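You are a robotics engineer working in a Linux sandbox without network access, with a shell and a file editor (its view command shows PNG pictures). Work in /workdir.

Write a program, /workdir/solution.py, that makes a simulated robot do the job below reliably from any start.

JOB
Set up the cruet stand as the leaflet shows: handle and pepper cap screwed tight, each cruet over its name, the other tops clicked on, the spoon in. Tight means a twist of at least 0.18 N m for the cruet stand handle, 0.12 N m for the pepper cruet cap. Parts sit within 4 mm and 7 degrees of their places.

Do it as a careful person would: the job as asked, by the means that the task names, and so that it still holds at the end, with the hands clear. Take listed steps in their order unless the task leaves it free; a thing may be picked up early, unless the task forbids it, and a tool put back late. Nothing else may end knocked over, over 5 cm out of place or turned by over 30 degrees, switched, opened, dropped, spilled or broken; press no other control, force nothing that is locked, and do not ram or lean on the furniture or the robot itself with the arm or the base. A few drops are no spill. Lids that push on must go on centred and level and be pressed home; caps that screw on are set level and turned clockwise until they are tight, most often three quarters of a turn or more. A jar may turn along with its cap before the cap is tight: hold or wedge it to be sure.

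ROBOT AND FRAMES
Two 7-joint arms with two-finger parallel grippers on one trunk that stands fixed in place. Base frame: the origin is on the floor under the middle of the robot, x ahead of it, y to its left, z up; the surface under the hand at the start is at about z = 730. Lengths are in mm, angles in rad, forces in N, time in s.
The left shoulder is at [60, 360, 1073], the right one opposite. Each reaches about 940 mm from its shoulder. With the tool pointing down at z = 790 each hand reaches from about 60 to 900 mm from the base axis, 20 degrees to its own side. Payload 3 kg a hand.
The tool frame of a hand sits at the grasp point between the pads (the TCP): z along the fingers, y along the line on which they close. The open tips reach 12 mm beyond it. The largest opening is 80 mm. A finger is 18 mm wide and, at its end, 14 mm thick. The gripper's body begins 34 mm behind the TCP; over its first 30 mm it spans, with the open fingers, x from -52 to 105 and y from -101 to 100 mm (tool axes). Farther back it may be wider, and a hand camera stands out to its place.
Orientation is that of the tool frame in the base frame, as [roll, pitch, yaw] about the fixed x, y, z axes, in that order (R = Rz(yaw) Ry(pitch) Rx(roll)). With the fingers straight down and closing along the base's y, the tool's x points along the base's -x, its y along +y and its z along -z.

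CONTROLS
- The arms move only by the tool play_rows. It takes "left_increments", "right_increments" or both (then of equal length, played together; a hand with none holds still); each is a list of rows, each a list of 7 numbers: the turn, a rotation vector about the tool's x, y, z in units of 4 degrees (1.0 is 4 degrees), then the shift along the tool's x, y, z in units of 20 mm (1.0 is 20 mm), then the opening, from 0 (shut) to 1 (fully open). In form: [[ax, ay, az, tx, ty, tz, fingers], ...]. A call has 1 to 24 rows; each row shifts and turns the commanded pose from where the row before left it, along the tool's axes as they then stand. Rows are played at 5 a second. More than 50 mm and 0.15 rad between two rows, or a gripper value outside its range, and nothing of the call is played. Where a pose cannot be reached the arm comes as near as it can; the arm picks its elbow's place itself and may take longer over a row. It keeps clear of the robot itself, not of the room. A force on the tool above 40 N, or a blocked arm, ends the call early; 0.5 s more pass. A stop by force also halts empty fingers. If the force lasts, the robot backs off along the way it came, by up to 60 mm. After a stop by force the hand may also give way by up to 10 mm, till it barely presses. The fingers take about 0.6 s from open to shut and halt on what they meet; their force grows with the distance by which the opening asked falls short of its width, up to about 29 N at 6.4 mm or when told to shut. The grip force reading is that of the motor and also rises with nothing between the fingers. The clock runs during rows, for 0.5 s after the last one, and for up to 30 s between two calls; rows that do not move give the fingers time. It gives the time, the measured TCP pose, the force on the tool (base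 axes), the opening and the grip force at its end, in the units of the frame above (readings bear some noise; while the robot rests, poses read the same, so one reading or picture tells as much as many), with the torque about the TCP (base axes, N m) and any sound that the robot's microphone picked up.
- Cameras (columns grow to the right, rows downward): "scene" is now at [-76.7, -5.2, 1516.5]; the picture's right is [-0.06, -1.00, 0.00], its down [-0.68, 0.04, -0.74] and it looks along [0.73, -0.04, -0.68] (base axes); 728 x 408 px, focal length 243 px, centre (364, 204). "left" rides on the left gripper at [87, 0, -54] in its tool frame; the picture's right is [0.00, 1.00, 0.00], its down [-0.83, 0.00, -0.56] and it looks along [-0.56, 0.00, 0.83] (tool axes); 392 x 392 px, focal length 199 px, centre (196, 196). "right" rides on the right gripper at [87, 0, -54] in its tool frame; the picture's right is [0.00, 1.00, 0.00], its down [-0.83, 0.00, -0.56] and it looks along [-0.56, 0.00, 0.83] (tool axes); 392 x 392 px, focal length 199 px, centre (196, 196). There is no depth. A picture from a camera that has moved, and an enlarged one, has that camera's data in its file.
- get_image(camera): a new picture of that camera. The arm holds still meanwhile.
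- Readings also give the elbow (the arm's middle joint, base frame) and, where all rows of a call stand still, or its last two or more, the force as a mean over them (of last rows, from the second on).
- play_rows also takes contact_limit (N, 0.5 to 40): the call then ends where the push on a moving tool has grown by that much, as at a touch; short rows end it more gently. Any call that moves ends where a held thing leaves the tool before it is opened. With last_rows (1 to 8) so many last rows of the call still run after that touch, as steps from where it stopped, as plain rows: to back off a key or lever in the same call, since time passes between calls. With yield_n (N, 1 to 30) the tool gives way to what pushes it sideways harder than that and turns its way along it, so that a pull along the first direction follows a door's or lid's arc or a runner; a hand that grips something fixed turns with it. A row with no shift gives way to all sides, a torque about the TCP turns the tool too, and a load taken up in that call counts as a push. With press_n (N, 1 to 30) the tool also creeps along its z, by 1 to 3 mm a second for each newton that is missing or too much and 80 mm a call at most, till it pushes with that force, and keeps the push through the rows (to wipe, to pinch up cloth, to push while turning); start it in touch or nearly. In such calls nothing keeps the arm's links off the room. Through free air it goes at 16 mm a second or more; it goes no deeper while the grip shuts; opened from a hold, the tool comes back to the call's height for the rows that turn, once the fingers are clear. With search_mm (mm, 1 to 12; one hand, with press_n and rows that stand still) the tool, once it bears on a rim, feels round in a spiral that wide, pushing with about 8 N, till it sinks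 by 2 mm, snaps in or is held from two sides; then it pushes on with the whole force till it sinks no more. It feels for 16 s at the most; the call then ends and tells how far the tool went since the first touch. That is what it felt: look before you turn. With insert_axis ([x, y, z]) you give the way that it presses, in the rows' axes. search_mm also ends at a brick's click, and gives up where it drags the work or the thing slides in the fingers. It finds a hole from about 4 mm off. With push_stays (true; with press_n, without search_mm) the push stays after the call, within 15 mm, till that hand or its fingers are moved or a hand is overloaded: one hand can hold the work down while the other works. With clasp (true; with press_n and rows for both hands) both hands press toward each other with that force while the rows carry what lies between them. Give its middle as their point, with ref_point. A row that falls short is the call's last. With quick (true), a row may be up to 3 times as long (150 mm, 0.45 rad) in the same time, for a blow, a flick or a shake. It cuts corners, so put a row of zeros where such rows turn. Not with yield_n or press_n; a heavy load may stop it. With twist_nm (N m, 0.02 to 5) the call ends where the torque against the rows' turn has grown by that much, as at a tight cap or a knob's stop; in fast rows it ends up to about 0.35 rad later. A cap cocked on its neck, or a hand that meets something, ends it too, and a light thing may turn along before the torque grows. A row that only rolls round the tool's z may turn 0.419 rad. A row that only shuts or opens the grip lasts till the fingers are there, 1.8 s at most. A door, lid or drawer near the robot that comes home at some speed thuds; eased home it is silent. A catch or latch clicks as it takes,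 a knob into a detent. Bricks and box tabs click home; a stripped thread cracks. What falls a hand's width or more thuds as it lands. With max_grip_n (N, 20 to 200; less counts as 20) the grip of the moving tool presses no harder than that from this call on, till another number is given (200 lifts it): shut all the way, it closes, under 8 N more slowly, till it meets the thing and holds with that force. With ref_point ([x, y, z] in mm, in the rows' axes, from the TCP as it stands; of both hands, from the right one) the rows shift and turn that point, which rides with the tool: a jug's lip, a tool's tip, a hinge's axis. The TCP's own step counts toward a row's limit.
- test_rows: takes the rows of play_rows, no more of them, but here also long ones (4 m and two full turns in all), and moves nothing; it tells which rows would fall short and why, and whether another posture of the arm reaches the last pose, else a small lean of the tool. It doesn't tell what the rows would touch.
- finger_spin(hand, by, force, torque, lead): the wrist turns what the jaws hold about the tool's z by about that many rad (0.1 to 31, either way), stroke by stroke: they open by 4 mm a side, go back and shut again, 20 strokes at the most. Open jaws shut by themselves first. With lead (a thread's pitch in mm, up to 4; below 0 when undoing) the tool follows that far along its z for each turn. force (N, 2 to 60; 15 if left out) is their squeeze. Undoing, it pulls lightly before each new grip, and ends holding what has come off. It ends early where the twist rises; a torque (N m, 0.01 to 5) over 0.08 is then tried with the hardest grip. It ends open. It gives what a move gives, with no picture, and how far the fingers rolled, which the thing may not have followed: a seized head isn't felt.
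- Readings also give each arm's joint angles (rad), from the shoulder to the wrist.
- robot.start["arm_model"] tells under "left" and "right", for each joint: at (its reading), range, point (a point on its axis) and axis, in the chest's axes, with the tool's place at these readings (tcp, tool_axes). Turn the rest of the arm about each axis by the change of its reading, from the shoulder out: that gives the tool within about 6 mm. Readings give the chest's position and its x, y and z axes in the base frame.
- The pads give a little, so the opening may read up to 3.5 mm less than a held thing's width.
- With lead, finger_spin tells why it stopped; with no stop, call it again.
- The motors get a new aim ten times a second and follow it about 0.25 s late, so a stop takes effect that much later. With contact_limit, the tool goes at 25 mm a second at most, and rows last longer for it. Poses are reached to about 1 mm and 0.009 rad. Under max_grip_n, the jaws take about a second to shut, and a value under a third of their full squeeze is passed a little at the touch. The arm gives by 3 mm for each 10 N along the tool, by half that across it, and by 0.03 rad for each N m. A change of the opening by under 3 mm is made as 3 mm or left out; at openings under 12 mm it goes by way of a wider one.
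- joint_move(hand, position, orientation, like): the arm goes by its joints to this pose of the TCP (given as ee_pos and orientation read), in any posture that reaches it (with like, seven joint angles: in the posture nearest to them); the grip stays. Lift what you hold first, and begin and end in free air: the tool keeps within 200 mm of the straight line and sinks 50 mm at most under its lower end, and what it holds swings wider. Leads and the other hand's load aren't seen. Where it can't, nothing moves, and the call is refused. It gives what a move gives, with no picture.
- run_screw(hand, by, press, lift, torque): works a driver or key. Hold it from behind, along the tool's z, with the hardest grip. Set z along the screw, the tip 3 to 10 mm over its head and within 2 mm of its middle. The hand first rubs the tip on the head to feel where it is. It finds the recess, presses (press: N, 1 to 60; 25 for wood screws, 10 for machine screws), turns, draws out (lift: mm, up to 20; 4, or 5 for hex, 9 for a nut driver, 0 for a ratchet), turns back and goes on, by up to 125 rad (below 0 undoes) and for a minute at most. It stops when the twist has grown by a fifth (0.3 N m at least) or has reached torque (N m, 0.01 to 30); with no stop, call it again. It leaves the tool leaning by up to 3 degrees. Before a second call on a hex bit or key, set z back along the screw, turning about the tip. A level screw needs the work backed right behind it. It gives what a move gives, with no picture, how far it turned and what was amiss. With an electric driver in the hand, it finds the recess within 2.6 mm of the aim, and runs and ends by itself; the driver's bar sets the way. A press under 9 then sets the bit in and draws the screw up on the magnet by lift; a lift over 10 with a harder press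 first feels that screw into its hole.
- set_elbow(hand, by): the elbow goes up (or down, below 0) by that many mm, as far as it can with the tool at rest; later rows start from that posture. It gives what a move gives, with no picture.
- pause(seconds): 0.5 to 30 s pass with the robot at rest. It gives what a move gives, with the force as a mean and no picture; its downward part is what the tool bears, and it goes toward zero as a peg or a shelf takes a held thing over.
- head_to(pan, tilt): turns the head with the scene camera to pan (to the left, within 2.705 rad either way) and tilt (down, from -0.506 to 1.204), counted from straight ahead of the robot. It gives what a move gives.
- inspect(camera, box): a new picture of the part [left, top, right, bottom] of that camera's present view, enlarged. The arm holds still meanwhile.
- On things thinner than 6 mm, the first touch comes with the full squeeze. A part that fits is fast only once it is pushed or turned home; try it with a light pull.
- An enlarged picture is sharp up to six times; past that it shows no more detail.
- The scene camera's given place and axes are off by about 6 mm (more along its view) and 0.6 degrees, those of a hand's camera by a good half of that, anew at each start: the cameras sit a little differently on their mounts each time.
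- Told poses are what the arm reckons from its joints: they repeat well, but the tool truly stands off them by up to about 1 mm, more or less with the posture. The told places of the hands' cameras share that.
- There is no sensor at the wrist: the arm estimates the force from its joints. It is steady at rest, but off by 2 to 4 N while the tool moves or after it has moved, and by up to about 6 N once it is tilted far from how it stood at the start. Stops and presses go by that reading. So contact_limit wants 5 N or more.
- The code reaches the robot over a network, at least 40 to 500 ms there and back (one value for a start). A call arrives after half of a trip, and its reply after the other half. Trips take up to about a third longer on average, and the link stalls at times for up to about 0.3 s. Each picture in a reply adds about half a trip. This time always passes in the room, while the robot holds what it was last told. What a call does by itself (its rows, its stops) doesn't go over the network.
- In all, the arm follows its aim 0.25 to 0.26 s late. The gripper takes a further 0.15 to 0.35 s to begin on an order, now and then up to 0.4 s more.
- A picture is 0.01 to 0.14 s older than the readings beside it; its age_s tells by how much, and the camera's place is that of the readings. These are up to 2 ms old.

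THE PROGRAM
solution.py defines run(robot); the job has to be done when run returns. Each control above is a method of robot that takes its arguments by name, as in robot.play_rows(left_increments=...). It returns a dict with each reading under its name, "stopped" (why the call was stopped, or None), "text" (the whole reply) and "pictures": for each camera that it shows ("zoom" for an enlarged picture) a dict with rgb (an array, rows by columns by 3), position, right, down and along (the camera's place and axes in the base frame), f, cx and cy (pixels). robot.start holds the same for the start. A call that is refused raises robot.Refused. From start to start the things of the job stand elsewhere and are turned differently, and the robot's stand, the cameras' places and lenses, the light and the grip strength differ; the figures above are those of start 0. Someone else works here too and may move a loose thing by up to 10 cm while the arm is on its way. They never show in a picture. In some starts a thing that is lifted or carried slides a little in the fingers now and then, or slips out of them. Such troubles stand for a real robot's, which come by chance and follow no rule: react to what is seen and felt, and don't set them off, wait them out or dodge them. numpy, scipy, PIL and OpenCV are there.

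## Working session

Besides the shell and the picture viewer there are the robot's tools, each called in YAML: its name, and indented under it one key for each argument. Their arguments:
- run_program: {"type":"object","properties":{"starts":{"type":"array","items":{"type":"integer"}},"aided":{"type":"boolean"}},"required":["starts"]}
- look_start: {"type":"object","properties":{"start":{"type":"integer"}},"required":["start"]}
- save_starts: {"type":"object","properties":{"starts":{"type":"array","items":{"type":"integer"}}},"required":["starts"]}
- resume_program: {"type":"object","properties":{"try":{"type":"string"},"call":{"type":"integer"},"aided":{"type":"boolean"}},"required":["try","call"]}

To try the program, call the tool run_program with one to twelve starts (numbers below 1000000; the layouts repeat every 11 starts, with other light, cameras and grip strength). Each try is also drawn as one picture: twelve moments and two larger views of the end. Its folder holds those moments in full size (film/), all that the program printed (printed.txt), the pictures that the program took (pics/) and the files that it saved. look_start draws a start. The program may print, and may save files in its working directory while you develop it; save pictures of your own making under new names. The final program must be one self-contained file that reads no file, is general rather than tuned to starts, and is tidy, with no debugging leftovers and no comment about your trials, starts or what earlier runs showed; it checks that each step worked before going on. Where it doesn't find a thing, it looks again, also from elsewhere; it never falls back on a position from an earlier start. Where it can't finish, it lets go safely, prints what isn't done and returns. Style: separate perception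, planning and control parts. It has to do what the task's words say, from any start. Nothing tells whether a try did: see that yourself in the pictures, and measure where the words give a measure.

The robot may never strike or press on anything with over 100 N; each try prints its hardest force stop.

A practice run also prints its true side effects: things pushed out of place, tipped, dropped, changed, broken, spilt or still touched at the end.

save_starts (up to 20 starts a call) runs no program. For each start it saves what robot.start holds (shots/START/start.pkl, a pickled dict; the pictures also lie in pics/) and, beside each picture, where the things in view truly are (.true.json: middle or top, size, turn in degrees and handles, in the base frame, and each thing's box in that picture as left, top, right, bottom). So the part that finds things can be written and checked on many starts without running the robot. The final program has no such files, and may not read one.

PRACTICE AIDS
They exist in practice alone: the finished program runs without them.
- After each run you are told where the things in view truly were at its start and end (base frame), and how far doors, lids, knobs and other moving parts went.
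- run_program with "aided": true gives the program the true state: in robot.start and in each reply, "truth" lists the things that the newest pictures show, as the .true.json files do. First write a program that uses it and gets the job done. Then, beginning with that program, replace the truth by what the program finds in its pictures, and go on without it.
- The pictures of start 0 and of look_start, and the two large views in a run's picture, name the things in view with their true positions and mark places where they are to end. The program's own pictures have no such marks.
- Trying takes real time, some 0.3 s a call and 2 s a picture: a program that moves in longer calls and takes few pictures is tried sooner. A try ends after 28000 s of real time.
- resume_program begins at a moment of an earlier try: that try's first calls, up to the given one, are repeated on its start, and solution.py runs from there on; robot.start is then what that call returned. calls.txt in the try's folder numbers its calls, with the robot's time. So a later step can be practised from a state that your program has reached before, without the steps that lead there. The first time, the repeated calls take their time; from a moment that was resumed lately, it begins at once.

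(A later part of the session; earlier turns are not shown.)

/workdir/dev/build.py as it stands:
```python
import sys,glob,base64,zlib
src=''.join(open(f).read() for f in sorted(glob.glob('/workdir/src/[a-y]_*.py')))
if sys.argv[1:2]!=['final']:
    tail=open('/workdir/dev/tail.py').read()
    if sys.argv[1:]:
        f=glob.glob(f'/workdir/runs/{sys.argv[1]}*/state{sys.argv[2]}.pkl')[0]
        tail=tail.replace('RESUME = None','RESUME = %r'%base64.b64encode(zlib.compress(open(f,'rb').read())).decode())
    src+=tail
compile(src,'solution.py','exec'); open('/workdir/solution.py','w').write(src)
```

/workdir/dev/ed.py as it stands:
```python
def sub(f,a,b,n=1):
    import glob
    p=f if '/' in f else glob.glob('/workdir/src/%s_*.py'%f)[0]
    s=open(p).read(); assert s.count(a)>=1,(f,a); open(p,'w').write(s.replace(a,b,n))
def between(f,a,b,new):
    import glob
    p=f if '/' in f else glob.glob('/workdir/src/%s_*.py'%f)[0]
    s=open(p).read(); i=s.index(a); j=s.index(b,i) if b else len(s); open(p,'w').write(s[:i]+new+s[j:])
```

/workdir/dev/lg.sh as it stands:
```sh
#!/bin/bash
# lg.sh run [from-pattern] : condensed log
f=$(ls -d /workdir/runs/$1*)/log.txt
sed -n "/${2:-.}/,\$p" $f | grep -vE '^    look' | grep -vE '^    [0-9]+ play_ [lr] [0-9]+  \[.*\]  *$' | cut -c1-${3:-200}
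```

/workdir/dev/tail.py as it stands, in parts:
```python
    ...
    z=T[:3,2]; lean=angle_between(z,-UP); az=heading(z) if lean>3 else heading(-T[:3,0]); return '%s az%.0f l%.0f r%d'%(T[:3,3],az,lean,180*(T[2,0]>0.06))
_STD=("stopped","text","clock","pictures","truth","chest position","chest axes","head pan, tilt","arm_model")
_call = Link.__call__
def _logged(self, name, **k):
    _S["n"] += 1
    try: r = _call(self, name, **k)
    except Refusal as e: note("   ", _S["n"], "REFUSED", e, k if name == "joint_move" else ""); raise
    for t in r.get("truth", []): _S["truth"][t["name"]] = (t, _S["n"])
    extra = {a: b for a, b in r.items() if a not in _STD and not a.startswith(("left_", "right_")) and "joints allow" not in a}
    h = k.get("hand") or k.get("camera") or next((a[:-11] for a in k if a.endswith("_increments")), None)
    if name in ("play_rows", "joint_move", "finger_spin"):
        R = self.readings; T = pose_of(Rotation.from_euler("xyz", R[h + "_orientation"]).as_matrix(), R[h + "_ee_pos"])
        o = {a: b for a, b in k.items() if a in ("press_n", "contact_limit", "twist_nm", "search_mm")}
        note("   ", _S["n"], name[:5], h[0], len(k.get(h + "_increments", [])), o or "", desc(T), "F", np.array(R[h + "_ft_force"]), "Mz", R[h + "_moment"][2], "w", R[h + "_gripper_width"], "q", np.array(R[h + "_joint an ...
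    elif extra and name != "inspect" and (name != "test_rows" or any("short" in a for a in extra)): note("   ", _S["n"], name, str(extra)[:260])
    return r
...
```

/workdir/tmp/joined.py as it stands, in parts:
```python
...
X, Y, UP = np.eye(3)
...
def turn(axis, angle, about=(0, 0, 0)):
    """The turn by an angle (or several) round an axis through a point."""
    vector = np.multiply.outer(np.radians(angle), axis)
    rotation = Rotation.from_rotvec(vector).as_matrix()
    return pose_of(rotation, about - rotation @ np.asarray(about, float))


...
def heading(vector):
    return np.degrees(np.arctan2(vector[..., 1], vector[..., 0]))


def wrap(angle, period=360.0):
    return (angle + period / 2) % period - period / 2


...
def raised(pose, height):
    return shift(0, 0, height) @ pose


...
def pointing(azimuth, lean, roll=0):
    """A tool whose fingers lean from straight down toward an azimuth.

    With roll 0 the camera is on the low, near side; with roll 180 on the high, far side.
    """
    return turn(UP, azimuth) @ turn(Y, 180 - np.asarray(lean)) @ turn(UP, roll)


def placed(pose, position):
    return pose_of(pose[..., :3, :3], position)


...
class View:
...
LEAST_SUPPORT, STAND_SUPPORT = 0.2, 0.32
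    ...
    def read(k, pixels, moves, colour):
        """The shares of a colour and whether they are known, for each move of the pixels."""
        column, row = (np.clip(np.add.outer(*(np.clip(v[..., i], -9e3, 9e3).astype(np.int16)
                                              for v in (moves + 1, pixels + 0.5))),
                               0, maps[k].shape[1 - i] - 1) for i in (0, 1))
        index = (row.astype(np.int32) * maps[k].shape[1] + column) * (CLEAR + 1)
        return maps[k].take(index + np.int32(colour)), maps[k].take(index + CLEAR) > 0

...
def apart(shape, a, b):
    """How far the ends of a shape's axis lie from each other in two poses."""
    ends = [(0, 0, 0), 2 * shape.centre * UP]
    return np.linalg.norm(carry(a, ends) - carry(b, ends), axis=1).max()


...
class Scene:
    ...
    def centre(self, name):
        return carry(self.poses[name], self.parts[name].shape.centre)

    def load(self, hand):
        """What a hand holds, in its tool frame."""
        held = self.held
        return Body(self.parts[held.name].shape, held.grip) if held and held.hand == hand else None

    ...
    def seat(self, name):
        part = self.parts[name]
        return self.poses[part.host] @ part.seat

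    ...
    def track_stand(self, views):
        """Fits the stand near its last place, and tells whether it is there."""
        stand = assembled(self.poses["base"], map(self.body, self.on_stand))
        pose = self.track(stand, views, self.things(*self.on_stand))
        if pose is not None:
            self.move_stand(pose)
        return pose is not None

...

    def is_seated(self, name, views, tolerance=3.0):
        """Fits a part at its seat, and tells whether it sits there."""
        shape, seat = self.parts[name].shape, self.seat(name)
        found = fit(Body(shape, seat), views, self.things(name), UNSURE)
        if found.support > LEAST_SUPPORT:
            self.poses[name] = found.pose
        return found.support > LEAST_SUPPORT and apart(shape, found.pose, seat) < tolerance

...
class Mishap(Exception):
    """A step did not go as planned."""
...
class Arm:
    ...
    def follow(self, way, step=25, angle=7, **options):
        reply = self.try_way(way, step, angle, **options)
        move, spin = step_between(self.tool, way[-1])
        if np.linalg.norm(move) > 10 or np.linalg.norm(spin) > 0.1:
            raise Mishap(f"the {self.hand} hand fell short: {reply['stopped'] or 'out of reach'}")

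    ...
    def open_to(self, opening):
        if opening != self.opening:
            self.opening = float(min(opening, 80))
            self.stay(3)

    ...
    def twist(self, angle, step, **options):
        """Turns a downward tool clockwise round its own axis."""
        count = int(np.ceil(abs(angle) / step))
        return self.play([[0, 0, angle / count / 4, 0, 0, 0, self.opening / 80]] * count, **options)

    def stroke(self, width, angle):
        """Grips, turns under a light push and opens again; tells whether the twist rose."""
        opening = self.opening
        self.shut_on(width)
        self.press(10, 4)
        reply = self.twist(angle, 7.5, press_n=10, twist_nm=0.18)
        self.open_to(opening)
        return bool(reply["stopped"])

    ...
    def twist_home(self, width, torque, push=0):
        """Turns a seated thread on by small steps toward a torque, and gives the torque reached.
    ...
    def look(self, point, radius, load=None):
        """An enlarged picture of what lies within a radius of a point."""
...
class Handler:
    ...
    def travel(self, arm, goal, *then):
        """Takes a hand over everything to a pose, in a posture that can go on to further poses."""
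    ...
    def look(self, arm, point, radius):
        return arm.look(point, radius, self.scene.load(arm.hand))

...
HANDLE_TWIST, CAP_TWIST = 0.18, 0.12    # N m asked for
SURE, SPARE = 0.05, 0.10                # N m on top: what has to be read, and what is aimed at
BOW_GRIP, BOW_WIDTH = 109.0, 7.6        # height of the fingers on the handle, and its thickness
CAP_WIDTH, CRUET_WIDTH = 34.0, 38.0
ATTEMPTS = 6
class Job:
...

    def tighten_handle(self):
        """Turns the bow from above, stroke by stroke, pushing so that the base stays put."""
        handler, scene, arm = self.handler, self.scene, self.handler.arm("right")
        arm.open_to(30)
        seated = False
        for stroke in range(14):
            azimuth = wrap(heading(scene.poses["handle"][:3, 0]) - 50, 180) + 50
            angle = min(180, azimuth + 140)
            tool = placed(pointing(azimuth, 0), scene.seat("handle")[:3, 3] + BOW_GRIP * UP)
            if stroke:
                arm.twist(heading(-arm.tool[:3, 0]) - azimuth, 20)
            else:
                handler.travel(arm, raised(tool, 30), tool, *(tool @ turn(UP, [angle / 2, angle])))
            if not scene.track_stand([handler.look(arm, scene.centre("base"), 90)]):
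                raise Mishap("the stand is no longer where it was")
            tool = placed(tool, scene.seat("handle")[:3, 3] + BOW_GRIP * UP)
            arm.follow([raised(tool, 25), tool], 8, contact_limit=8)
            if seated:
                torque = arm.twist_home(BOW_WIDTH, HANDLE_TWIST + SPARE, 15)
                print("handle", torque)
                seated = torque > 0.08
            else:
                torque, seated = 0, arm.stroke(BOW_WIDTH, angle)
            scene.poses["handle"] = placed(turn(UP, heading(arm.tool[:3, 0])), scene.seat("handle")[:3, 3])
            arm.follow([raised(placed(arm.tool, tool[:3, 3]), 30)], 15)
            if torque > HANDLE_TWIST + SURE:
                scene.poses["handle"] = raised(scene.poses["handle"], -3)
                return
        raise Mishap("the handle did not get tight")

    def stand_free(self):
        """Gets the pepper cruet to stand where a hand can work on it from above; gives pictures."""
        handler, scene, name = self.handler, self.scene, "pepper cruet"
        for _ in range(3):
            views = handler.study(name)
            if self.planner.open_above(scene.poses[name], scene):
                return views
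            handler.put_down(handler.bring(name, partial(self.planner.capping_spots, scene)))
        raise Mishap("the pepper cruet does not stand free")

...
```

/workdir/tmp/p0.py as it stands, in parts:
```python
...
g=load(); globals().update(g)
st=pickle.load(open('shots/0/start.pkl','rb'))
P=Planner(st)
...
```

```bash
cd /workdir && sed -n 128,165p src/d_planning.py; ls runs | tail -5; sed -n '/===== tighten the handle/,$p' runs/028*/log.txt | grep -v look | cut -c1-230 | head -120
```

```text
    return gaps


Grasps = namedtuple("Grasps", "tool width cost")        # the tool's pose in the part's frame
Station = namedtuple("Station", "pose lift")            # a part at rest, and its way up from there
Access = namedtuple("Access", "cost tool joints")       # for each grasp and side, at a station
Move = namedtuple("Move", "name hand width source target station", defaults=(None, None))
STRAIGHT_UP = np.outer([20, 50, 90], UP)


def grasps_of(part):
    """The ways to hold a part between the pads with nothing else of the gripper touching it."""
    found = []
    for low, high, radius in part.bands:
        line = np.outer(np.arange(low, high, 0.25), UP)
        spots = [(0, 3), (0, 7)] + [(0, 9), (4, 8), (-4, 8)] * (high - low < 25)
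        heights = np.linspace(low, high, 2 * max(1, round((high - low) / 16)) + 1)[1::2]
        for height, lean, roll, (across, along) in product(heights, range(0, 170, 10), (0, 180), spots):
            tool = shift(0, 0, height) @ pointing(0, lean, roll) @ shift(-across, 0, -along)
            on_pad = carry(inverse(tool), line)
            touch = 0.25 * ((np.abs(on_pad[:, 0]) < 8.5) & (np.abs(on_pad[:, 2] - 3) < 8.5)).sum()
            if touch >= 4.5:
                found.append((tool, 2 * radius, 5 / touch + 0.04 * np.hypot(across, along - 3)
                              + (0.5 + 1.2 * (40 < lean < 140)) * (roll == 0)
                              + abs(height - part.shape.centre[2] - 10) / 150))
    for roll, along in product((0, 180), (3, 7)) if part.length else ():
        found.append((shift(0, 0, part.length / 2) @ turn(X, 90) @ turn(Y, 90) @ turn(UP, roll)
                      @ shift(0, 0, -along), part.length, 1.5))
    grasps = Grasps(*map(np.array, zip(*found)))
    itself = [Body(part.shape, turn(UP, -part.spins[0]))]
    fitting = hand_gaps(grasps.tool, grasps.width + 2, itself) > 0.3
    for back in (0, 8, 16, 30):
        fitting &= hand_gaps(drawn_back(grasps.tool, back), grasps.width + 2 * PLAY, itself) > 2
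    return selected(grasps, fitting)


def seat_station(part, host, post):
    """A part's seat on its host; the way up leads away from the stand's post, under the handle."""
024_start0
025_start0
026_start0
027_start0
028_start0
===== tighten the handle () call 367 [74s]
    368 play_ r 3  [699.  -76.3 969. ] az35 l59 r0 F [-0.1  0.8 -1. ] Mz -0.26 w 30.4 q [ 2.   2.3  0.7 -1.8]  
    369 play_ r 10  [ 570.3  -76.  1100.9] az35 l59 r0 F [-0.9 -0.4  0.2] Mz -0.32 w 30.4 q [ 2.3  2.   0.4 -1.7]  
    370 joint r 0  [ 570.3  -48.1 1099.7] az125 l0 r0 F [-0.8  0.6  0.7] Mz 0.09 w 30.4 q [ 1.8  0.   1.2 -1.6]  
    373 play_ r 12  [740.  -47.3 950.3] az125 l0 r0 F [-0.5 -0.9 -0.4] Mz -0.12 w 30.4 q [ 1.2  0.   1.1 -1.8]  
   track 1 views s0.48 seen 1649 moved [ 0.4 -0.4 -2.3] y-0.9
    376 play_ r 5 {'contact_limit': 8} [741.9 -48.4 919.2] az125 l0 r0 F [-0.5 -0.4  1.1] Mz -0.03 w 30.4 q [ 1.3  0.   1.1 -1.8]  
    377 play_ r 3  [741.6 -48.6 919.2] az125 l0 r0 F [-1.2 -0.9  1.4] Mz -0.07 w 7.6 q [ 1.3  0.   1.1 -1.8]  
    379 play_ r 4 {'press_n': 10} [741.8 -48.5 919.1] az125 l0 r0 F [-4.9 -2.6 10.8] Mz -0.08 w 7.6 q [ 1.3  0.   1.1 -1.8]  
    380 play_ r 24 {'press_n': 10, 'twist_nm': 0.18} [741.  -47.8 918.6] az52 l0 r0 F [-0.6 -1.8  1.1] Mz 0.06 w 7.6 q [ 1.3  0.2  1.1 -0.6] stopped in row 11 (right hand): the torque grew by the amount asked; the commanded pose i
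    381 play_ r 3  [740.9 -47.9 918.6] az52 l0 r0 F [-0.1 -1.1  0.1] Mz 0.04 w 30.4 q [ 1.3  0.2  1.1 -0.6]  
    382 play_ r 3  [741.7 -48.2 947.9] az52 l0 r0 F [-1.1 -1.6  0.3] Mz -0.05 w 30.4 q [ 1.2  0.2  1.1 -0.6]  
    383 play_ r 1  [741.8 -48.3 948.3] az52 l0 r0 F [-1.1 -1.3  0.3] Mz -0.08 w 30.4 q [ 1.2  0.2  1.1 -0.6]  
   track 1 views s0.48 seen 1622 moved [0.6 0.6 0.8] y-1.2
    386 play_ r 5 {'contact_limit': 8} [742.  -47.3 920. ] az52 l0 r0 F [ 0.7 -0.8  0.7] Mz 0.2 w 30.4 q [ 1.2  0.2  1.1 -0.6]  
    387 play_ r 3  [741.8 -47.1 919.9] az52 l0 r0 F [-0.8 -0.3  0.8] Mz 0.17 w 7.6 q [ 1.2  0.2  1.1 -0.6]  
    389 play_ r 4 {'press_n': 15} [742.  -47.  919.8] az51 l0 r0 F [-5.5 -2.  13.2] Mz 0.21 w 7.6 q [ 1.3  0.2  1.1 -0.6]  
    391 play_ r 2 {'press_n': 15} [742.2 -47.  919.7] az49 l0 r0 F [-5.1 -1.4 14.7] Mz 0.23 w 7.6 q [ 1.3  0.2  1.1 -0.5]  
    393 play_ r 2 {'press_n': 15} [742.3 -47.  919.6] az47 l1 r0 F [-5.4 -0.5 15.3] Mz 0.2 w 7.6 q [ 1.3  0.2  1.1 -0.5]  
    395 play_ r 2 {'press_n': 15} [742.5 -47.  919.5] az45 l0 r0 F [-7.3 -2.8 15. ] Mz 0.22 w 7.6 q [ 1.3  0.2  1.1 -0.5]  
    397 play_ r 2 {'press_n': 15} [742.8 -47.1 919.3] az43 l1 r0 F [-1.5  0.1 12.9] Mz 0.16 w 7.6 q [ 1.3  0.2  1.1 -0.4]  
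    399 play_ r 2 {'press_n': 15} [742.8 -47.1 919.2] az41 l1 r0 F [-2.  -0.8 14.7] Mz 0.18 w 7.6 q [ 1.3  0.2  1.1 -0.4]  
    401 play_ r 2 {'press_n': 15} [742.9 -47.1 919.1] az39 l0 r0 F [-2.  -0.9 14.1] Mz 0.19 w 7.6 q [ 1.3  0.2  1.1 -0.4]  
    403 play_ r 2 {'press_n': 15} [742.9 -47.1 919. ] az37 l1 r0 F [-4.8 -1.3 16.4] Mz 0.11 w 7.6 q [ 1.3  0.2  1.1 -0.3]  
    405 play_ r 8 {'press_n': 1} [742.7 -47.2 919. ] az37 l0 r0 F [1.2 2.1 0.8] Mz 0.08 w 7.6 q [ 1.3  0.2  1.1 -0.3]  
    406 play_ r 3  [742.6 -47.4 917.6] az37 l0 r0 F [0.1 0.6 0.9] Mz 0.03 w 30.4 q [ 1.2  0.2  1.1 -0.3]  
    408 play_ r 3  [741.4 -47.9 949.4] az37 l0 r0 F [-1.1 -0.7  0.2] Mz 0.01 w 30.4 q [ 1.2  0.2  1.1 -0.3]  
    409 play_ r 1  [741.5 -48.  949.4] az37 l0 r0 F [-1.  -0.7  0.3] Mz 0.02 w 30.4 q [ 1.2  0.2  1.1 -0.3]  
   track 1 views s0.48 seen 1634 moved [ 0.8 -0.   0. ] y-1.2
    412 play_ r 5 {'contact_limit': 8} [743.  -47.5 919.4] az37 l0 r0 F [ 0.3 -1.6  0.9] Mz -0.03 w 30.4 q [ 1.3  0.2  1.1 -0.3]  
    413 play_ r 3  [743.  -47.  919.7] az37 l0 r0 F [-0.9 -1.   1.4] Mz -0.03 w 7.6 q [ 1.3  0.2  1.1 -0.3]  
    415 play_ r 4 {'press_n': 10} [743.1 -47.  919.7] az37 l0 r0 F [-4.3 -2.7 11.1] Mz -0.02 w 7.6 q [ 1.3  0.2  1.1 -0.3]  
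    416 play_ r 24 {'press_n': 10, 'twist_nm': 0.18} [742.4 -48.  915.1] az-117 l1 r0 F [-3.2  1.1  0.4] Mz 0.02 w 7.6 q [1.2 0.9 1.3 2.1] stopped in row 23 (right hand): the force on the tool passed its limit at 41 N (the reading
    417 play_ r 3  [742.7 -48.  915.2] az-117 l1 r0 F [-0.4 -1.3 -0.5] Mz -0.03 w 29.6 q [1.2 0.9 1.3 2.1]  {'stops so far': '1, the hardest at 41 N'}
    418 play_ r 3  [743.3 -48.1 949.7] az-117 l1 r0 F [ 0.4 -0.4 -1.3] Mz -0.01 w 29.6 q [1.2 1.  1.4 2.1]  {'stops so far': '1, the hardest at 41 N'}
    419 play_ r 9  [743.5 -48.4 950. ] az63 l1 r0 F [ 0.3 -1.2 -1.1] Mz -0.07 w 29.6 q [ 1.2  0.7  1.3 -1. ]  {'stops so far': '1, the hardest at 41 N'}
    420 pause {'stops so far': '1, the hardest at 41 N'}
   track 1 views s0.49 seen 1677 moved [ 0.9  0.3 -0.1] y-1.6
    422 play_ r 5 {'contact_limit': 8} [743.4 -47.7 920.1] az63 l0 r0 F [1.4 0.3 1.4] Mz -0.02 w 29.6 q [ 1.2  0.7  1.2 -1. ]  {'stops so far': '1, the hardest at 41 N'}
    423 play_ r 3  [743.1 -47.5 919.6] az63 l0 r0 F [-0.1  0.4  1.2] Mz -0.03 w 7.6 q [ 1.2  0.7  1.2 -1. ]  {'stops so far': '1, the hardest at 41 N'}
    424 pause {'stops so far': '1, the hardest at 41 N'}
    425 play_ r 4 {'press_n': 15} [743.3 -47.6 919.7] az62 l0 r0 F [-5.1 -1.9 16. ] Mz -0.01 w 7.6 q [ 1.2  0.7  1.2 -1. ]  {'stops so far': '1, the hardest at 41 N'}
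    426 pause {'stops so far': '1, the hardest at 41 N'}
    427 play_ r 2 {'press_n': 15} [743.5 -47.4 919.6] az60 l0 r0 F [-5.6 -2.  15.9] Mz 0.05 w 7.6 q [ 1.2  0.7  1.2 -0.9]  {'stops so far': '1, the hardest at 41 N'}
    428 pause {'stops so far': '1, the hardest at 41 N'}
    429 play_ r 2 {'press_n': 15} [743.6 -47.4 919.5] az58 l1 r0 F [-5.5 -2.1 13.7] Mz 0.04 w 7.6 q [ 1.2  0.7  1.2 -0.9]  {'stops so far': '1, the hardest at 41 N'}
    430 pause {'stops so far': '1, the hardest at 41 N'}
    431 play_ r 2 {'press_n': 15} [743.8 -47.4 919.4] az56 l1 r0 F [-7.5 -1.9 15. ] Mz 0.01 w 7.6 q [ 1.2  0.7  1.2 -0.9]  {'stops so far': '1, the hardest at 41 N'}
    432 pause {'stops so far': '1, the hardest at 41 N'}
    433 play_ r 2 {'press_n': 15} [743.8 -47.3 919.4] az54 l1 r0 F [-5.8 -1.4 15.4] Mz 0.04 w 7.6 q [ 1.2  0.7  1.2 -0.8]  {'stops so far': '1, the hardest at 41 N'}
    434 pause {'stops so far': '1, the hardest at 41 N'}
    435 play_ r 2 {'press_n': 15} [744.  -47.3 919.4] az52 l0 r0 F [-6.1 -1.2 16.4] Mz 0.12 w 7.6 q [ 1.2  0.7  1.2 -0.8]  {'stops so far': '1, the hardest at 41 N'}
    436 pause {'stops so far': '1, the hardest at 41 N'}
    437 play_ r 2 {'press_n': 15} [744.  -47.2 919.2] az50 l1 r0 F [-2.2 -0.3 14.1] Mz 0.06 w 7.6 q [ 1.2  0.7  1.2 -0.8]  {'stops so far': '1, the hardest at 41 N'}
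    438 pause {'stops so far': '1, the hardest at 41 N'}
    439 play_ r 2 {'press_n': 15} [744.  -47.2 919.2] az48 l1 r0 F [-2.7 -1.3 13.5] Mz 0.1 w 7.6 q [ 1.2  0.7  1.2 -0.7]  {'stops so far': '1, the hardest at 41 N'}
    440 pause {'stops so far': '1, the hardest at 41 N'}
    441 play_ r 8 {'press_n': 1} [744.1 -47.2 919.2] az48 l0 r0 F [-0.9 -0.7  1.1] Mz 0.08 w 7.6 q [ 1.2  0.7  1.2 -0.7]  {'stops so far': '1, the hardest at 41 N'}
    442 play_ r 3  [744.  -47.2 919.1] az48 l0 r0 F [0.2 0.3 1.1] Mz 0.05 w 30.4 q [ 1.2  0.7  1.2 -0.7]  {'stops so far': '1, the hardest at 41 N'}
    443 pause {'stops so far': '1, the hardest at 41 N'}
    444 play_ r 3  [742.9 -47.4 950. ] az48 l0 r0 F [-0.2 -0.9 -0.2] Mz -0.19 w 30.4 q [ 1.2  0.7  1.3 -0.7]  {'stops so far': '1, the hardest at 41 N'}
    445 play_ r 1  [743.  -47.6 949.8] az48 l0 r0 F [-0.2 -1.2 -0.4] Mz -0.18 w 30.4 q [ 1.2  0.7  1.3 -0.7]  {'stops so far': '1, the hardest at 41 N'}
    446 pause {'stops so far': '1, the hardest at 41 N'}
   track 1 views s0.48 seen 1612 moved [ 1.1 -0.1  0.1] y-1.6
    448 play_ r 5 {'contact_limit': 8} [745.3 -47.3 918.9] az48 l0 r0 F [ 0.1 -0.5  1.2] Mz 0.04 w 30.4 q [ 1.2  0.7  1.2 -0.7]  {'stops so far': '1, the hardest at 41 N'}
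    449 play_ r 3  [744.9 -46.9 919. ] az48 l0 r0 F [-2.   1.3  1.1] Mz 0.01 w 7.6 q [ 1.2  0.7  1.2 -0.7]  {'stops so far': '1, the hardest at 41 N'}
    450 pause {'stops so far': '1, the hardest at 41 N'}
    451 play_ r 4 {'press_n': 10} [745.  -46.9 919. ] az48 l0 r0 F [-5.3  0.8 10.8] Mz 0.02 w 7.6 q [ 1.2  0.7  1.2 -0.7]  {'stops so far': '1, the hardest at 41 N'}
    452 play_ r 24 {'press_n': 10, 'twist_nm': 0.18} [744.3 -47.4 916.2] az-117 l1 r0 F [-3.1  1.2  0.8] Mz -0.08 w 7.6 q [1.2 1.  1.3 2.1] stopped in row 24 (right hand): the force on the tool passed its limit at 44 N (the readin
    453 play_ r 3  [744.9 -48.2 916.6] az-117 l1 r0 F [ 0.  -0.7 -0.2] Mz -0.09 w 29.6 q [1.2 1.  1.3 2.1]  {'stops so far': '2, the hardest at 44 N'}
    454 play_ r 3  [744.4 -46.9 949.1] az-117 l1 r0 F [ 0.  -1.5  0.4] Mz -0.26 w 29.6 q [1.1 1.1 1.5 2.1]  {'stops so far': '2, the hardest at 44 N'}
    455 play_ r 9  [744.6 -46.2 949.1] az63 l1 r0 F [ 0.1 -1.3 -0.3] Mz -0.01 w 29.6 q [ 1.2  0.8  1.3 -1. ]  {'stops so far': '2, the hardest at 44 N'}
    456 pause {'stops so far': '2, the hardest at 44 N'}
   track 1 views s0.49 seen 1662 moved [ 0.8  0.4 -0. ] y-2.0
    458 play_ r 5 {'contact_limit': 8} [746.  -47.5 919.9] az62 l0 r0 F [-0.4 -0.3  0.8] Mz 0.07 w 29.6 q [ 1.2  0.8  1.3 -1. ]  {'stops so far': '2, the hardest at 44 N'}
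    459 play_ r 3  [745.5 -47.  919.8] az62 l0 r0 F [-2.3  0.3  0.5] Mz 0.09 w 7.6 q [ 1.2  0.8  1.3 -1. ]  {'stops so far': '2, the hardest at 44 N'}
    460 pause {'stops so far': '2, the hardest at 44 N'}
    461 play_ r 4 {'press_n': 15} [745.7 -47.  919.7] az61 l0 r0 F [-7.  -1.7 15.3] Mz 0.09 w 7.6 q [ 1.2  0.8  1.3 -1. ]  {'stops so far': '2, the hardest at 44 N'}
    462 pause {'stops so far': '2, the hardest at 44 N'}
    463 play_ r 2 {'press_n': 15} [745.6 -46.6 919.8] az60 l0 r0 F [-8.2 -1.5 14.9] Mz 0.03 w 7.6 q [ 1.2  0.8  1.3 -0.9]  {'stops so far': '2, the hardest at 44 N'}
    464 pause {'stops so far': '2, the hardest at 44 N'}
    465 play_ r 2 {'press_n': 15} [745.8 -46.5 919.6] az57 l0 r0 F [-7.7 -1.3 14.6] Mz -0.01 w 7.6 q [ 1.2  0.8  1.3 -0.9]  {'stops so far': '2, the hardest at 44 N'}
    466 pause {'stops so far': '2, the hardest at 44 N'}
    467 play_ r 2 {'press_n': 15} [745.8 -46.5 919.5] az55 l0 r0 F [-3.  -0.8 13.5] Mz 0.0 w 7.6 q [ 1.2  0.8  1.3 -0.9]  {'stops so far': '2, the hardest at 44 N'}
    468 pause {'stops so far': '2, the hardest at 44 N'}
    469 play_ r 2 {'press_n': 15} [745.9 -46.5 919.4] az53 l0 r0 F [-3.7 -1.7 15.1] Mz -0.04 w 7.6 q [ 1.2  0.8  1.3 -0.8]  {'stops so far': '2, the hardest at 44 N'}
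    470 pause {'stops so far': '2, the hardest at 44 N'}
    471 play_ r 2 {'press_n': 15} [745.9 -46.5 919.3] az51 l1 r0 F [-4.  -0.4 15.1] Mz 0.01 w 7.6 q [ 1.2  0.8  1.3 -0.8]  {'stops so far': '2, the hardest at 44 N'}
    472 pause {'stops so far': '2, the hardest at 44 N'}
    473 play_ r 2 {'press_n': 15} [746.2 -46.6 919.1] az49 l0 r0 F [-2.8 -1.3 14.2] Mz 0.03 w 7.6 q [ 1.2  0.8  1.3 -0.8]  {'stops so far': '2, the hardest at 44 N'}
    474 pause {'stops so far': '2, the hardest at 44 N'}
    475 play_ r 2 {'press_n': 15} [746.2 -46.6 919. ] az48 l0 r0 F [-2.6 -2.4 15.4] Mz 0.02 w 7.6 q [ 1.2  0.8  1.3 -0.7]  {'stops so far': '2, the hardest at 44 N'}
    476 pause {'stops so far': '2, the hardest at 44 N'}
    477 play_ r 8 {'press_n': 1} [746.2 -46.7 919. ] az48 l0 r0 F [2.5 0.1 2.5] Mz 0.03 w 7.6 q [ 1.2  0.8  1.3 -0.7]  {'stops so far': '2, the hardest at 44 N'}
    478 play_ r 3  [746.2 -46.6 919. ] az48 l0 r0 F [ 0.1 -2.3  0. ] Mz -0.02 w 30.4 q [ 1.2  0.8  1.3 -0.7]  {'stops so far': '2, the hardest at 44 N'}
    479 pause {'stops so far': '2, the hardest at 44 N'}
    480 play_ r 3  [745.4 -48.2 948.1] az48 l0 r0 F [-0.9 -1.2 -1.1] Mz -0.01 w 30.4 q [ 1.2  0.8  1.3 -0.7]  {'stops so far': '2, the hardest at 44 N'}
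    481 play_ r 1  [745.2 -48.  947.7] az48 l0 r0 F [-0.9 -1.1 -1. ] Mz -0.01 w 30.4 q [ 1.2  0.8  1.3 -0.7]  {'stops so far': '2, the hardest at 44 N'}
    482 pause {'stops so far': '2, the hardest at 44 N'}
   track 1 views s0.48 seen 1616 moved [ 1.  -0.1  0. ] y-2.0
    484 play_ r 5 {'contact_limit': 8} [746.7 -46.4 919.6] az48 l0 r0 F [ 0.  -1.2  1.2] Mz 0.06 w 30.4 q [ 1.2  0.8  1.3 -0.7]  {'stops so far': '2, the hardest at 44 N'}
    485 play_ r 3  [746.6 -46.2 919.8] az48 l0 r0 F [-0.6 -0.9  1.1] Mz 0.05 w 7.6 q [ 1.2  0.8  1.3 -0.7]  {'stops so far': '2, the hardest at 44 N'}
    486 pause {'stops so far': '2, the hardest at 44 N'}
    487 play_ r 4 {'press_n': 10} [746.6 -46.2 919.8] az48 l0 r0 F [-3.1 -2.1  9.6] Mz 0.03 w 7.6 q [ 1.2  0.8  1.3 -0.7]  {'stops so far': '2, the hardest at 44 N'}
    488 play_ r 24 {'press_n': 10, 'twist_nm': 0.18} [745.8 -47.1 916.2] az-120 l0 r0 F [-5.2 -3.1  7.4] Mz 0.02 w 7.2 q [1.2 1.2 1.4 2.1]  {'right hand out of reach, approached as far as the arm can': 'row 23 (row 23: joint 7 at 
    489 play_ r 3  [746.1 -47.7 916.3] az-120 l1 r0 F [ 1.1 -0.8  0. ] Mz 0.04 w 30.4 q [1.2 1.3 1.5 2.1]  {'stops so far': '2, the hardest at 44 N'}
    490 play_ r 3  [746.6 -45.2 946.6] az-120 l0 r0 F [ 0.3 -0.8 -1. ] Mz 0.0 w 30.4 q [1.1 1.6 1.7 2.1]  {'stops so far': '2, the hardest at 44 N'}
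    491 play_ r 9  [746.9 -45.6 947.2] az60 l0 r0 F [ 0.8 -0.7 -1.2] Mz -0.07 w 30.4 q [ 1.1  1.5  1.7 -1.1]  {'stops so far': '2, the hardest at 44 N'}
    492 pause {'stops so far': '2, the hardest at 44 N'}
   track 1 views s0.48 seen 1619 moved [ 0.3 -0.2 -0.3] y-2.2
    494 play_ r 5 {'contact_limit': 8} [747.6 -46.8 918.9] az60 l0 r0 F [-0.2 -0.3  0.8] Mz -0.14 w 30.4 q [ 1.1  1.5  1.6 -1.1]  {'stops so far': '2, the hardest at 44 N'}
    495 play_ r 3  [747.2 -46.5 919. ] az60 l0 r0 F [-2.1  0.3  1.2] Mz -0.14 w 7.6 q [ 1.1  1.5  1.6 -1.1]  {'stops so far': '2, the hardest at 44 N'}
    496 pause {'stops so far': '2, the hardest at 44 N'}
    497 play_ r 4 {'press_n': 10} [747.3 -46.6 919. ] az60 l0 r0 F [-2.9  0.   9.6] Mz -0.15 w 7.6 q [ 1.1  1.5  1.6 -1.1]  {'stops so far': '2, the hardest at 44 N'}
    498 play_ r 24 {'press_n': 10, 'twist_nm': 0.18} [747.5 -46.8 918.6] az7 l1 r0 F [-0.6 -0.3  1.1] Mz 0.05 w 7.6 q [ 1.2  1.4  1.6 -0.2] stopped in row 8 (right hand): the torque grew by the amount asked; the commanded pose is 
    499 play_ r 3  [747.5 -46.8 918.6] az7 l1 r0 F [-0.2 -0.8  1. ] Mz 0.06 w 30.4 q [ 1.2  1.4  1.6 -0.2]  {'stops so far': '2, the hardest at 44 N'}
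    500 play_ r 3  [747.3 -47.8 948.8] az7 l1 r0 F [-0.9 -0.8  0.1] Mz -0.09 w 30.4 q [ 1.1  1.4  1.6 -0.1]  {'stops so far': '2, the hardest at 44 N'}
    501 play_ r 1  [747.2 -47.8 948.6] az7 l1 r0 F [-1.1 -0.8  0. ] Mz -0.08 w 30.4 q [ 1.1  1.4  1.6 -0.1]  {'stops so far': '2, the hardest at 44 N'}
    502 pause {'stops so far': '2, the hardest at 44 N'}
   track 1 views s0.50 seen 1682 moved [ 0.5 -0.2  0.9] y-2.1
```

```bash
cd /workdir && cat dev/ed.py && python - <<'E'
exec(open('dev/ed.py').read())
between('g','    def tighten_handle(self):','    def stand_free(self):','''    def over_bow(self):
        """The right hand's pose on the handle's bow, with room in the wrist for a stroke."""
        azimuth = wrap(heading(self.scene.poses["handle"][:3, 0]) - 115, 180) + 115
        return azimuth, placed(pointing(azimuth, 0), self.scene.seat("handle")[:3, 3] + BOW_GRIP * UP)

    def tighten_handle(self):
        """Turns the bow from above, stroke by stroke, and by small steps once it may be seated."""
        handler, scene, arm = self.handler, self.scene, self.handler.arm("right")
        arm.open_to(62)
        azimuth, tool = self.over_bow()
        handler.travel(arm, raised(tool, 40), *(tool @ turn(UP, np.linspace(0, azimuth + 50, 4))))
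        if not scene.track_stand([handler.look(arm, scene.centre("base"), 90)]):
            raise Mishap("the stand is no longer where it was")
        ahead, rose, torque = HANDLE_TURN, False, 0
        while torque < HANDLE_TWIST + SURE:
            if ahead < -HANDLE_TURN:
                raise Mishap("the handle did not get tight")
            azimuth, tool = self.over_bow()
            arm.twist(wrap(heading(-arm.tool[:3, 0]) - 70) + 70 - azimuth, 20)
            arm.follow([tool], 8, contact_limit=8)
            if rose or -60 < ahead < 3:
                torque = arm.twist_home(BOW_WIDTH, HANDLE_TWIST + SPARE, 15)
                print("handle", torque, ahead)
                rose = torque > 0.08
            else:
                rose = arm.stroke(BOW_WIDTH, min(180, azimuth + 50, ahead % 9999))
            ahead -= max(wrap(azimuth - heading(-arm.tool[:3, 0]) - 90) + 90, 20 * rose)
            scene.poses["handle"] = placed(turn(UP, heading(arm.tool[:3, 0])), scene.seat("handle")[:3, 3])
        scene.poses["handle"] = raised(scene.poses["handle"], -3)
        arm.follow([raised(arm.tool, 40)], 15)

''')
sub('g','ahead % 9999','ahead if ahead > 0 else 180')
sub('g','CAP_WIDTH, CRUET_WIDTH = 34.0, 38.0','HANDLE_TURN = 1095.0                    # about how far its thread runs\nCAP_WIDTH, CRUET_WIDTH = 34.0, 38.0')
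sub('e','''        reply = self.twist(angle, 7.5, press_n=10, twist_nm=0.18)
        self.open_to(opening)
        return bool(reply["stopped"])''','''        reply = self.twist(angle, 7.5, press_n=10, twist_nm=0.3)
        self.open_to(opening)
        return "torque" in (reply["stopped"] or "")''')
sub('e','count = int(np.ceil(abs(angle) / step))','count = int(abs(angle) / step + 0.99) or 1')
sub('c','''    def is_seated(self, name, views, tolerance=3.0):''','''    def is_seated(self, name, views, tolerance=3.0):''')
sub('c','''        return found.support > LEAST_SUPPORT and apart(shape, found.pose, seat) < tolerance''','''        return (found.support > LEAST_SUPPORT
                and apart(shape, found.pose, seat) < tolerance + 4 * shape.vagueness)''')
s=open('dev/tail.py').read()
s=s.replace('and "joints allow" not in a}','and "joints allow" not in a and "stops so far" not in a}')
open('dev/tail.py','w').write(s)
import pickle
st=pickle.load(open('shots/0/start.pkl','rb'))
print(st['arm_model']['right']['range'], st['arm_model']['left']['range'])
E
python dev/build.py 028 367
```

```text
def sub(f,a,b,n=1):
    import glob
    p=f if '/' in f else glob.glob('/workdir/src/%s_*.py'%f)[0]
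    s=open(p).read(); assert s.count(a)>=1,(f,a); open(p,'w').write(s.replace(a,b,n))
def between(f,a,b,new):
    import glob
    p=f if '/' in f else glob.glob('/workdir/src/%s_*.py'%f)[0]
    s=open(p).read(); i=s.index(a); j=s.index(b,i) if b else len(s); open(p,'w').write(s[:i]+new+s[j:])
[[-2.86234, 2.86234], [-1.72788, 1.72788], [-2.86234, 2.86234], [0.10472, 3.03687], [-2.86234, 2.86234], [-0.57596, 3.12414], [-3.64774, 2.07694]] [[-2.86234, 2.86234], [-1.72788, 1.72788], [-2.86234, 2.86234], [0.10472, 3.03687], [-2.86234, 2.86234], [-0.57596, 3.12414], [-3.64774, 2.07694]]
```

resume_program:
  try: "028_start0"
  call: 367
  aided: true

```text
start 0: the program ran to its end; ended at 891 s after 114 calls; force stops 0; side effects: cr pepper is still touched; picture: runs/029_start0/film.png
truly, at the start (base frame, mm): cruet stand base middle [741.0, -47.0, 782.0], turned -91.0 degrees; cruet ring frame middle [839.0, -381.0, 752.0], turned 88.0 degrees; oil cruet middle [793.0, 218.0, 784.0], turned -1.0 degrees; vinegar cruet middle [622.0, 205.0, 784.0], turned -77.0 degrees; pepper cruet middle [873.0, 84.0, 777.0], turned 131.0 degrees; mustard cruet middle [870.0, -26.0, 774.0], turned 7.0 degrees; mustard spoon middle [851.0, -253.0, 751.0], turned -92.0 degrees; cruet stand handle middle [665.0, -277.0, 749.0], turned 36.0 degrees; oil stopper middle [705.0, 306.0, 752.0], turned 164.0 degrees; vinegar stopper middle [765.0, 67.0, 752.0], turned -2.0 degrees; pepper cruet cap middle [753.0, -216.0, 755.0], turned 173.0 degrees; mustard cruet lid middle [603.0, -395.0, 750.0], turned -141.0 degrees; green baize board middle [741.0, -47.0, 758.0], turned -91.0 degrees
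truly, at the end (base frame, mm): cruet stand base middle [741.0, -47.0, 782.0], turned -93.0 degrees; cruet ring frame middle [741.0, -48.0, 797.0], turned 178.0 degrees; oil cruet middle [793.0, 218.0, 784.0], turned -1.0 degrees; vinegar cruet middle [623.0, 205.0, 784.0], turned -77.0 degrees; pepper cruet middle [848.0, 133.0, 777.0], turned 114.0 degrees; mustard cruet middle [756.0, 153.0, 774.0], turned -8.0 degrees; mustard spoon middle [851.0, -253.0, 751.0], turned -92.0 degrees; cruet stand handle middle [741.0, -47.0, 866.0], turned 97.0 degrees; oil stopper middle [705.0, 306.0, 752.0], turned 164.0 degrees; pepper cruet cap middle [753.0, -216.0, 755.0], turned 173.0 degrees; mustard cruet lid middle [603.0, -395.0, 750.0], turned -141.0 degrees; green baize board middle [741.0, -47.0, 758.0], turned -91.0 degrees; cruet stand leaflet middle [1077.0, -16.0, 863.0], turned -105.0 degrees
handle 0.35000000000000003 -0.02243135571337973
While trying to set the cap on: the left grip is 26 mm wide instead of 38.
```

```bash
cd /workdir && dev/lg.sh 029 . 220 | cut -c1-220 | head -120
```

```text
===== tighten the handle () call 367 [35s]
   track 1 views s0.48 seen 1649 moved [ 0.3  0.2 -1. ] y-1.0
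    374 play_ r 6 {'contact_limit': 8} [740.8 -48.5 920.6] az124 l0 r0 F [-0.4  0.3  0.7] Mz -0.1 w 62.4 q [ 1.2  0.9  1.3 -2.1]  
    377 play_ r 4 {'press_n': 10} [741.  -48.3 920.7] az124 l0 r0 F [-2.6 -0.1  9.6] Mz -0.13 w 7.6 q [ 1.2  0.9  1.3 -2.1]  
    378 play_ r 24 {'press_n': 10, 'twist_nm': 0.3} [740.3 -46.7 919.8] az-50 l0 r0 F [-2.4 -0.7  9.5] Mz 0.04 w 7.6 q [1.2 1.2 1.4 0.9]  
    381 play_ r 1 {'contact_limit': 8} [740.8 -47.2 920.2] az130 l0 r0 F [ 0.1 -1.  -0.1] Mz -0.08 w 62.0 q [ 1.2  0.9  1.3 -2.2]  
    384 play_ r 4 {'press_n': 10} [741.  -47.5 920.1] az130 l0 r0 F [-2.9 -2.4 10.2] Mz -0.06 w 7.6 q [ 1.2  0.9  1.3 -2.2]  
    385 play_ r 24 {'press_n': 10, 'twist_nm': 0.3} [741.  -47.3 919. ] az-50 l0 r0 F [-3.8 -2.7  9.1] Mz -0.02 w 7.6 q [1.2 1.2 1.4 0.9]  
    388 play_ r 1 {'contact_limit': 8} [740.7 -47.3 919.7] az130 l0 r0 F [ 1.1 -0.2 -0.9] Mz -0.12 w 62.4 q [ 1.2  0.9  1.3 -2.2]  
    391 play_ r 4 {'press_n': 10} [740.9 -47.4 919.5] az130 l0 r0 F [-2.7 -1.4  9.5] Mz -0.07 w 7.6 q [ 1.2  0.9  1.3 -2.2]  
    392 play_ r 24 {'press_n': 10, 'twist_nm': 0.3} [741.2 -47.4 918.3] az-50 l0 r0 F [-3.9 -1.7  9.9] Mz 0.03 w 7.6 q [1.2 1.2 1.4 0.9]  
    395 play_ r 1 {'contact_limit': 8} [741.  -47.3 919.9] az129 l0 r0 F [ 0.5 -1.2  0. ] Mz -0.01 w 61.6 q [ 1.2  0.9  1.3 -2.2]  
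    398 play_ r 4 {'press_n': 10} [741.1 -47.5 919.7] az129 l0 r0 F [-2.8 -2.5 10.4] Mz 0.01 w 7.6 q [ 1.2  0.9  1.3 -2.2]  
    399 play_ r 24 {'press_n': 10, 'twist_nm': 0.3} [741.  -47.5 918.5] az-51 l1 r0 F [-3.6 -1.8 10.4] Mz -0.02 w 7.6 q [1.2 1.2 1.4 0.9]  
    402 play_ r 1 {'contact_limit': 8} [740.7 -48.3 918.8] az129 l0 r0 F [-0.4  0.   0.3] Mz -0.05 w 62.0 q [ 1.2  0.9  1.3 -2.2]  
    405 play_ r 4 {'press_n': 10} [741.  -48.1 918.7] az129 l0 r0 F [-3.4 -0.8  9.3] Mz -0.05 w 7.6 q [ 1.2  0.9  1.3 -2.2]  
    406 play_ r 24 {'press_n': 10, 'twist_nm': 0.3} [740.8 -47.2 917.5] az-50 l0 r0 F [-1.5  0.8  9.2] Mz -0.08 w 7.6 q [1.2 1.2 1.4 0.9]  
    409 play_ r 1 {'contact_limit': 8} [741.5 -47.8 920.1] az130 l0 r0 F [ 0.3 -2.  -0.3] Mz -0.13 w 62.4 q [ 1.2  0.9  1.3 -2.2]  
    412 play_ r 4 {'press_n': 10} [741.4 -47.8 920.1] az130 l0 r0 F [-3.4 -3.4 10.4] Mz -0.16 w 7.2 q [ 1.2  0.9  1.3 -2.2]  
    413 play_ r 24 {'press_n': 10, 'twist_nm': 0.3} [741.  -47.2 919.2] az-50 l0 r0 F [-3.7 -4.  10.5] Mz -0.11 w 7.6 q [1.2 1.2 1.4 0.9]  
    416 play_ r 1 {'contact_limit': 8} [740.7 -47.9 919.6] az130 l0 r0 F [ 0.8  0.  -1. ] Mz -0.16 w 62.0 q [ 1.2  0.9  1.3 -2.2]  
    419 play_ r 4 {'press_n': 10} [741.9 -48.7 919.2] az130 l1 r0 F [-0.8 -2.1 10. ] Mz -0.01 w 7.6 q [ 1.2  0.9  1.3 -2.2]  
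    420 play_ r 3 {'press_n': 10, 'twist_nm': 0.3} [741.6 -48.8 919. ] az109 l0 r0 F [-4.9 -1.5 10.8] Mz 0.14 w 7.6 q [ 1.2  1.   1.3 -1.9]  
    423 play_ r 1 {'contact_limit': 8} [741.  -47.2 914.2] az109 l0 r0 F [ 0.5 -0.2  0.1] Mz -0.05 w 62.0 q [ 1.2  1.   1.3 -1.9]  
    426 play_ r 4 {'press_n': 15} [741.1 -47.  913.9] az108 l0 r0 F [-3.7 -1.7 14.4] Mz 0.1 w 7.6 q [ 1.2  1.   1.3 -1.9]  
    428 play_ r 2 {'press_n': 15} [741.3 -47.  913.8] az106 l0 r0 F [-4.5 -2.8 16.4] Mz 0.15 w 8.0 q [ 1.2  1.   1.3 -1.8]  
    430 play_ r 2 {'press_n': 15} [741.4 -46.9 913.8] az104 l0 r0 F [-4.  -2.2 15. ] Mz 0.17 w 8.0 q [ 1.2  1.   1.3 -1.8]  
    432 play_ r 2 {'press_n': 15} [741.4 -46.8 913.7] az103 l0 r0 F [ 1.  -1.6 13.1] Mz 0.23 w 8.0 q [ 1.2  1.   1.3 -1.8]  
    434 play_ r 2 {'press_n': 15} [741.5 -47.  913.9] az101 l0 r0 F [-0.6 -1.6 13.2] Mz 0.25 w 8.0 q [ 1.2  1.   1.3 -1.7]  
    436 play_ r 2 {'press_n': 15} [741.5 -46.9 913.9] az99 l0 r0 F [-3.1 -1.6 15.1] Mz 0.23 w 8.0 q [ 1.2  1.   1.3 -1.7]  
    438 play_ r 2 {'press_n': 15} [741.6 -46.9 913.8] az97 l0 r0 F [-2.  -2.6 15.3] Mz 0.41 w 8.0 q [ 1.2  1.   1.3 -1.6]  
    440 play_ r 2 {'press_n': 15} [741.6 -46.9 913.7] az95 l0 r0 F [-4.  -1.6 16.4] Mz 0.39 w 8.0 q [ 1.2  1.   1.3 -1.6]  
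    442 play_ r 8 {'press_n': 1} [741.3 -47.1 913.6] az95 l0 r0 F [-0.9 -0.6  0.5] Mz 0.16 w 8.0 q [ 1.2  1.   1.3 -1.6]  
===== set the cap on () call 445 [151s]
study pepper cruet [151s]
    447 joint r 0  [ 499.7 -450.4 1149.9] az-0 l20 r180 F [-0.5 -0.7 -0.5] Mz -0.13 w 62.0 q [ 2.5 -0.2  0.8 -3.2]  
    450 joint l 0  [ 570.2  209.8 1099.8] az0 l32 r180 F [-0.7 -0.6 -0.8] Mz -0.01 w 30.8 q [ 2.5 -0.4  0.4 -2.6]  
   find pepper cruet True s0.40 err [ 1.1 -0.4 -0.9] t0/0 y8/117@0
study pepper cruet [161s]
   find pepper cruet True s0.40 err [ 1.1 -0.4 -0.9] t0/0 y-29/117@0
reach_for pepper cruet left [855.1 130.9 787.6] az-14 l20 r180 -> [ 627.3 -275.1  790.6] az-45 l20 r180 [170s]
   refit pepper cruet True s0.43 err [ 0.9 -0.3 -0.9] t0/0 y-29/117@0
   refit pepper cruet True s0.43 err [ 0.8 -0.4 -0.9] t0/0 y-29/117@0
    477 play_ l 9 {'contact_limit': 8} [851.5 131.4 795.7] az-15 l20 r180 F [-0.9 -1.2 -2.2] Mz -0.01 w 48.8 q [ 1.1 -0.3  0.6 -3. ]  
    478 play_ l 3 {'contact_limit': 8} [855.  131.4 786.7] az-15 l20 r180 F [-1.3 -1.5 -1. ] Mz -0.05 w 48.8 q [ 1.1 -0.3  0.6 -3. ]  
!!!!! MISHAP the left grip is 26 mm wide instead of 38
END [179s]
```

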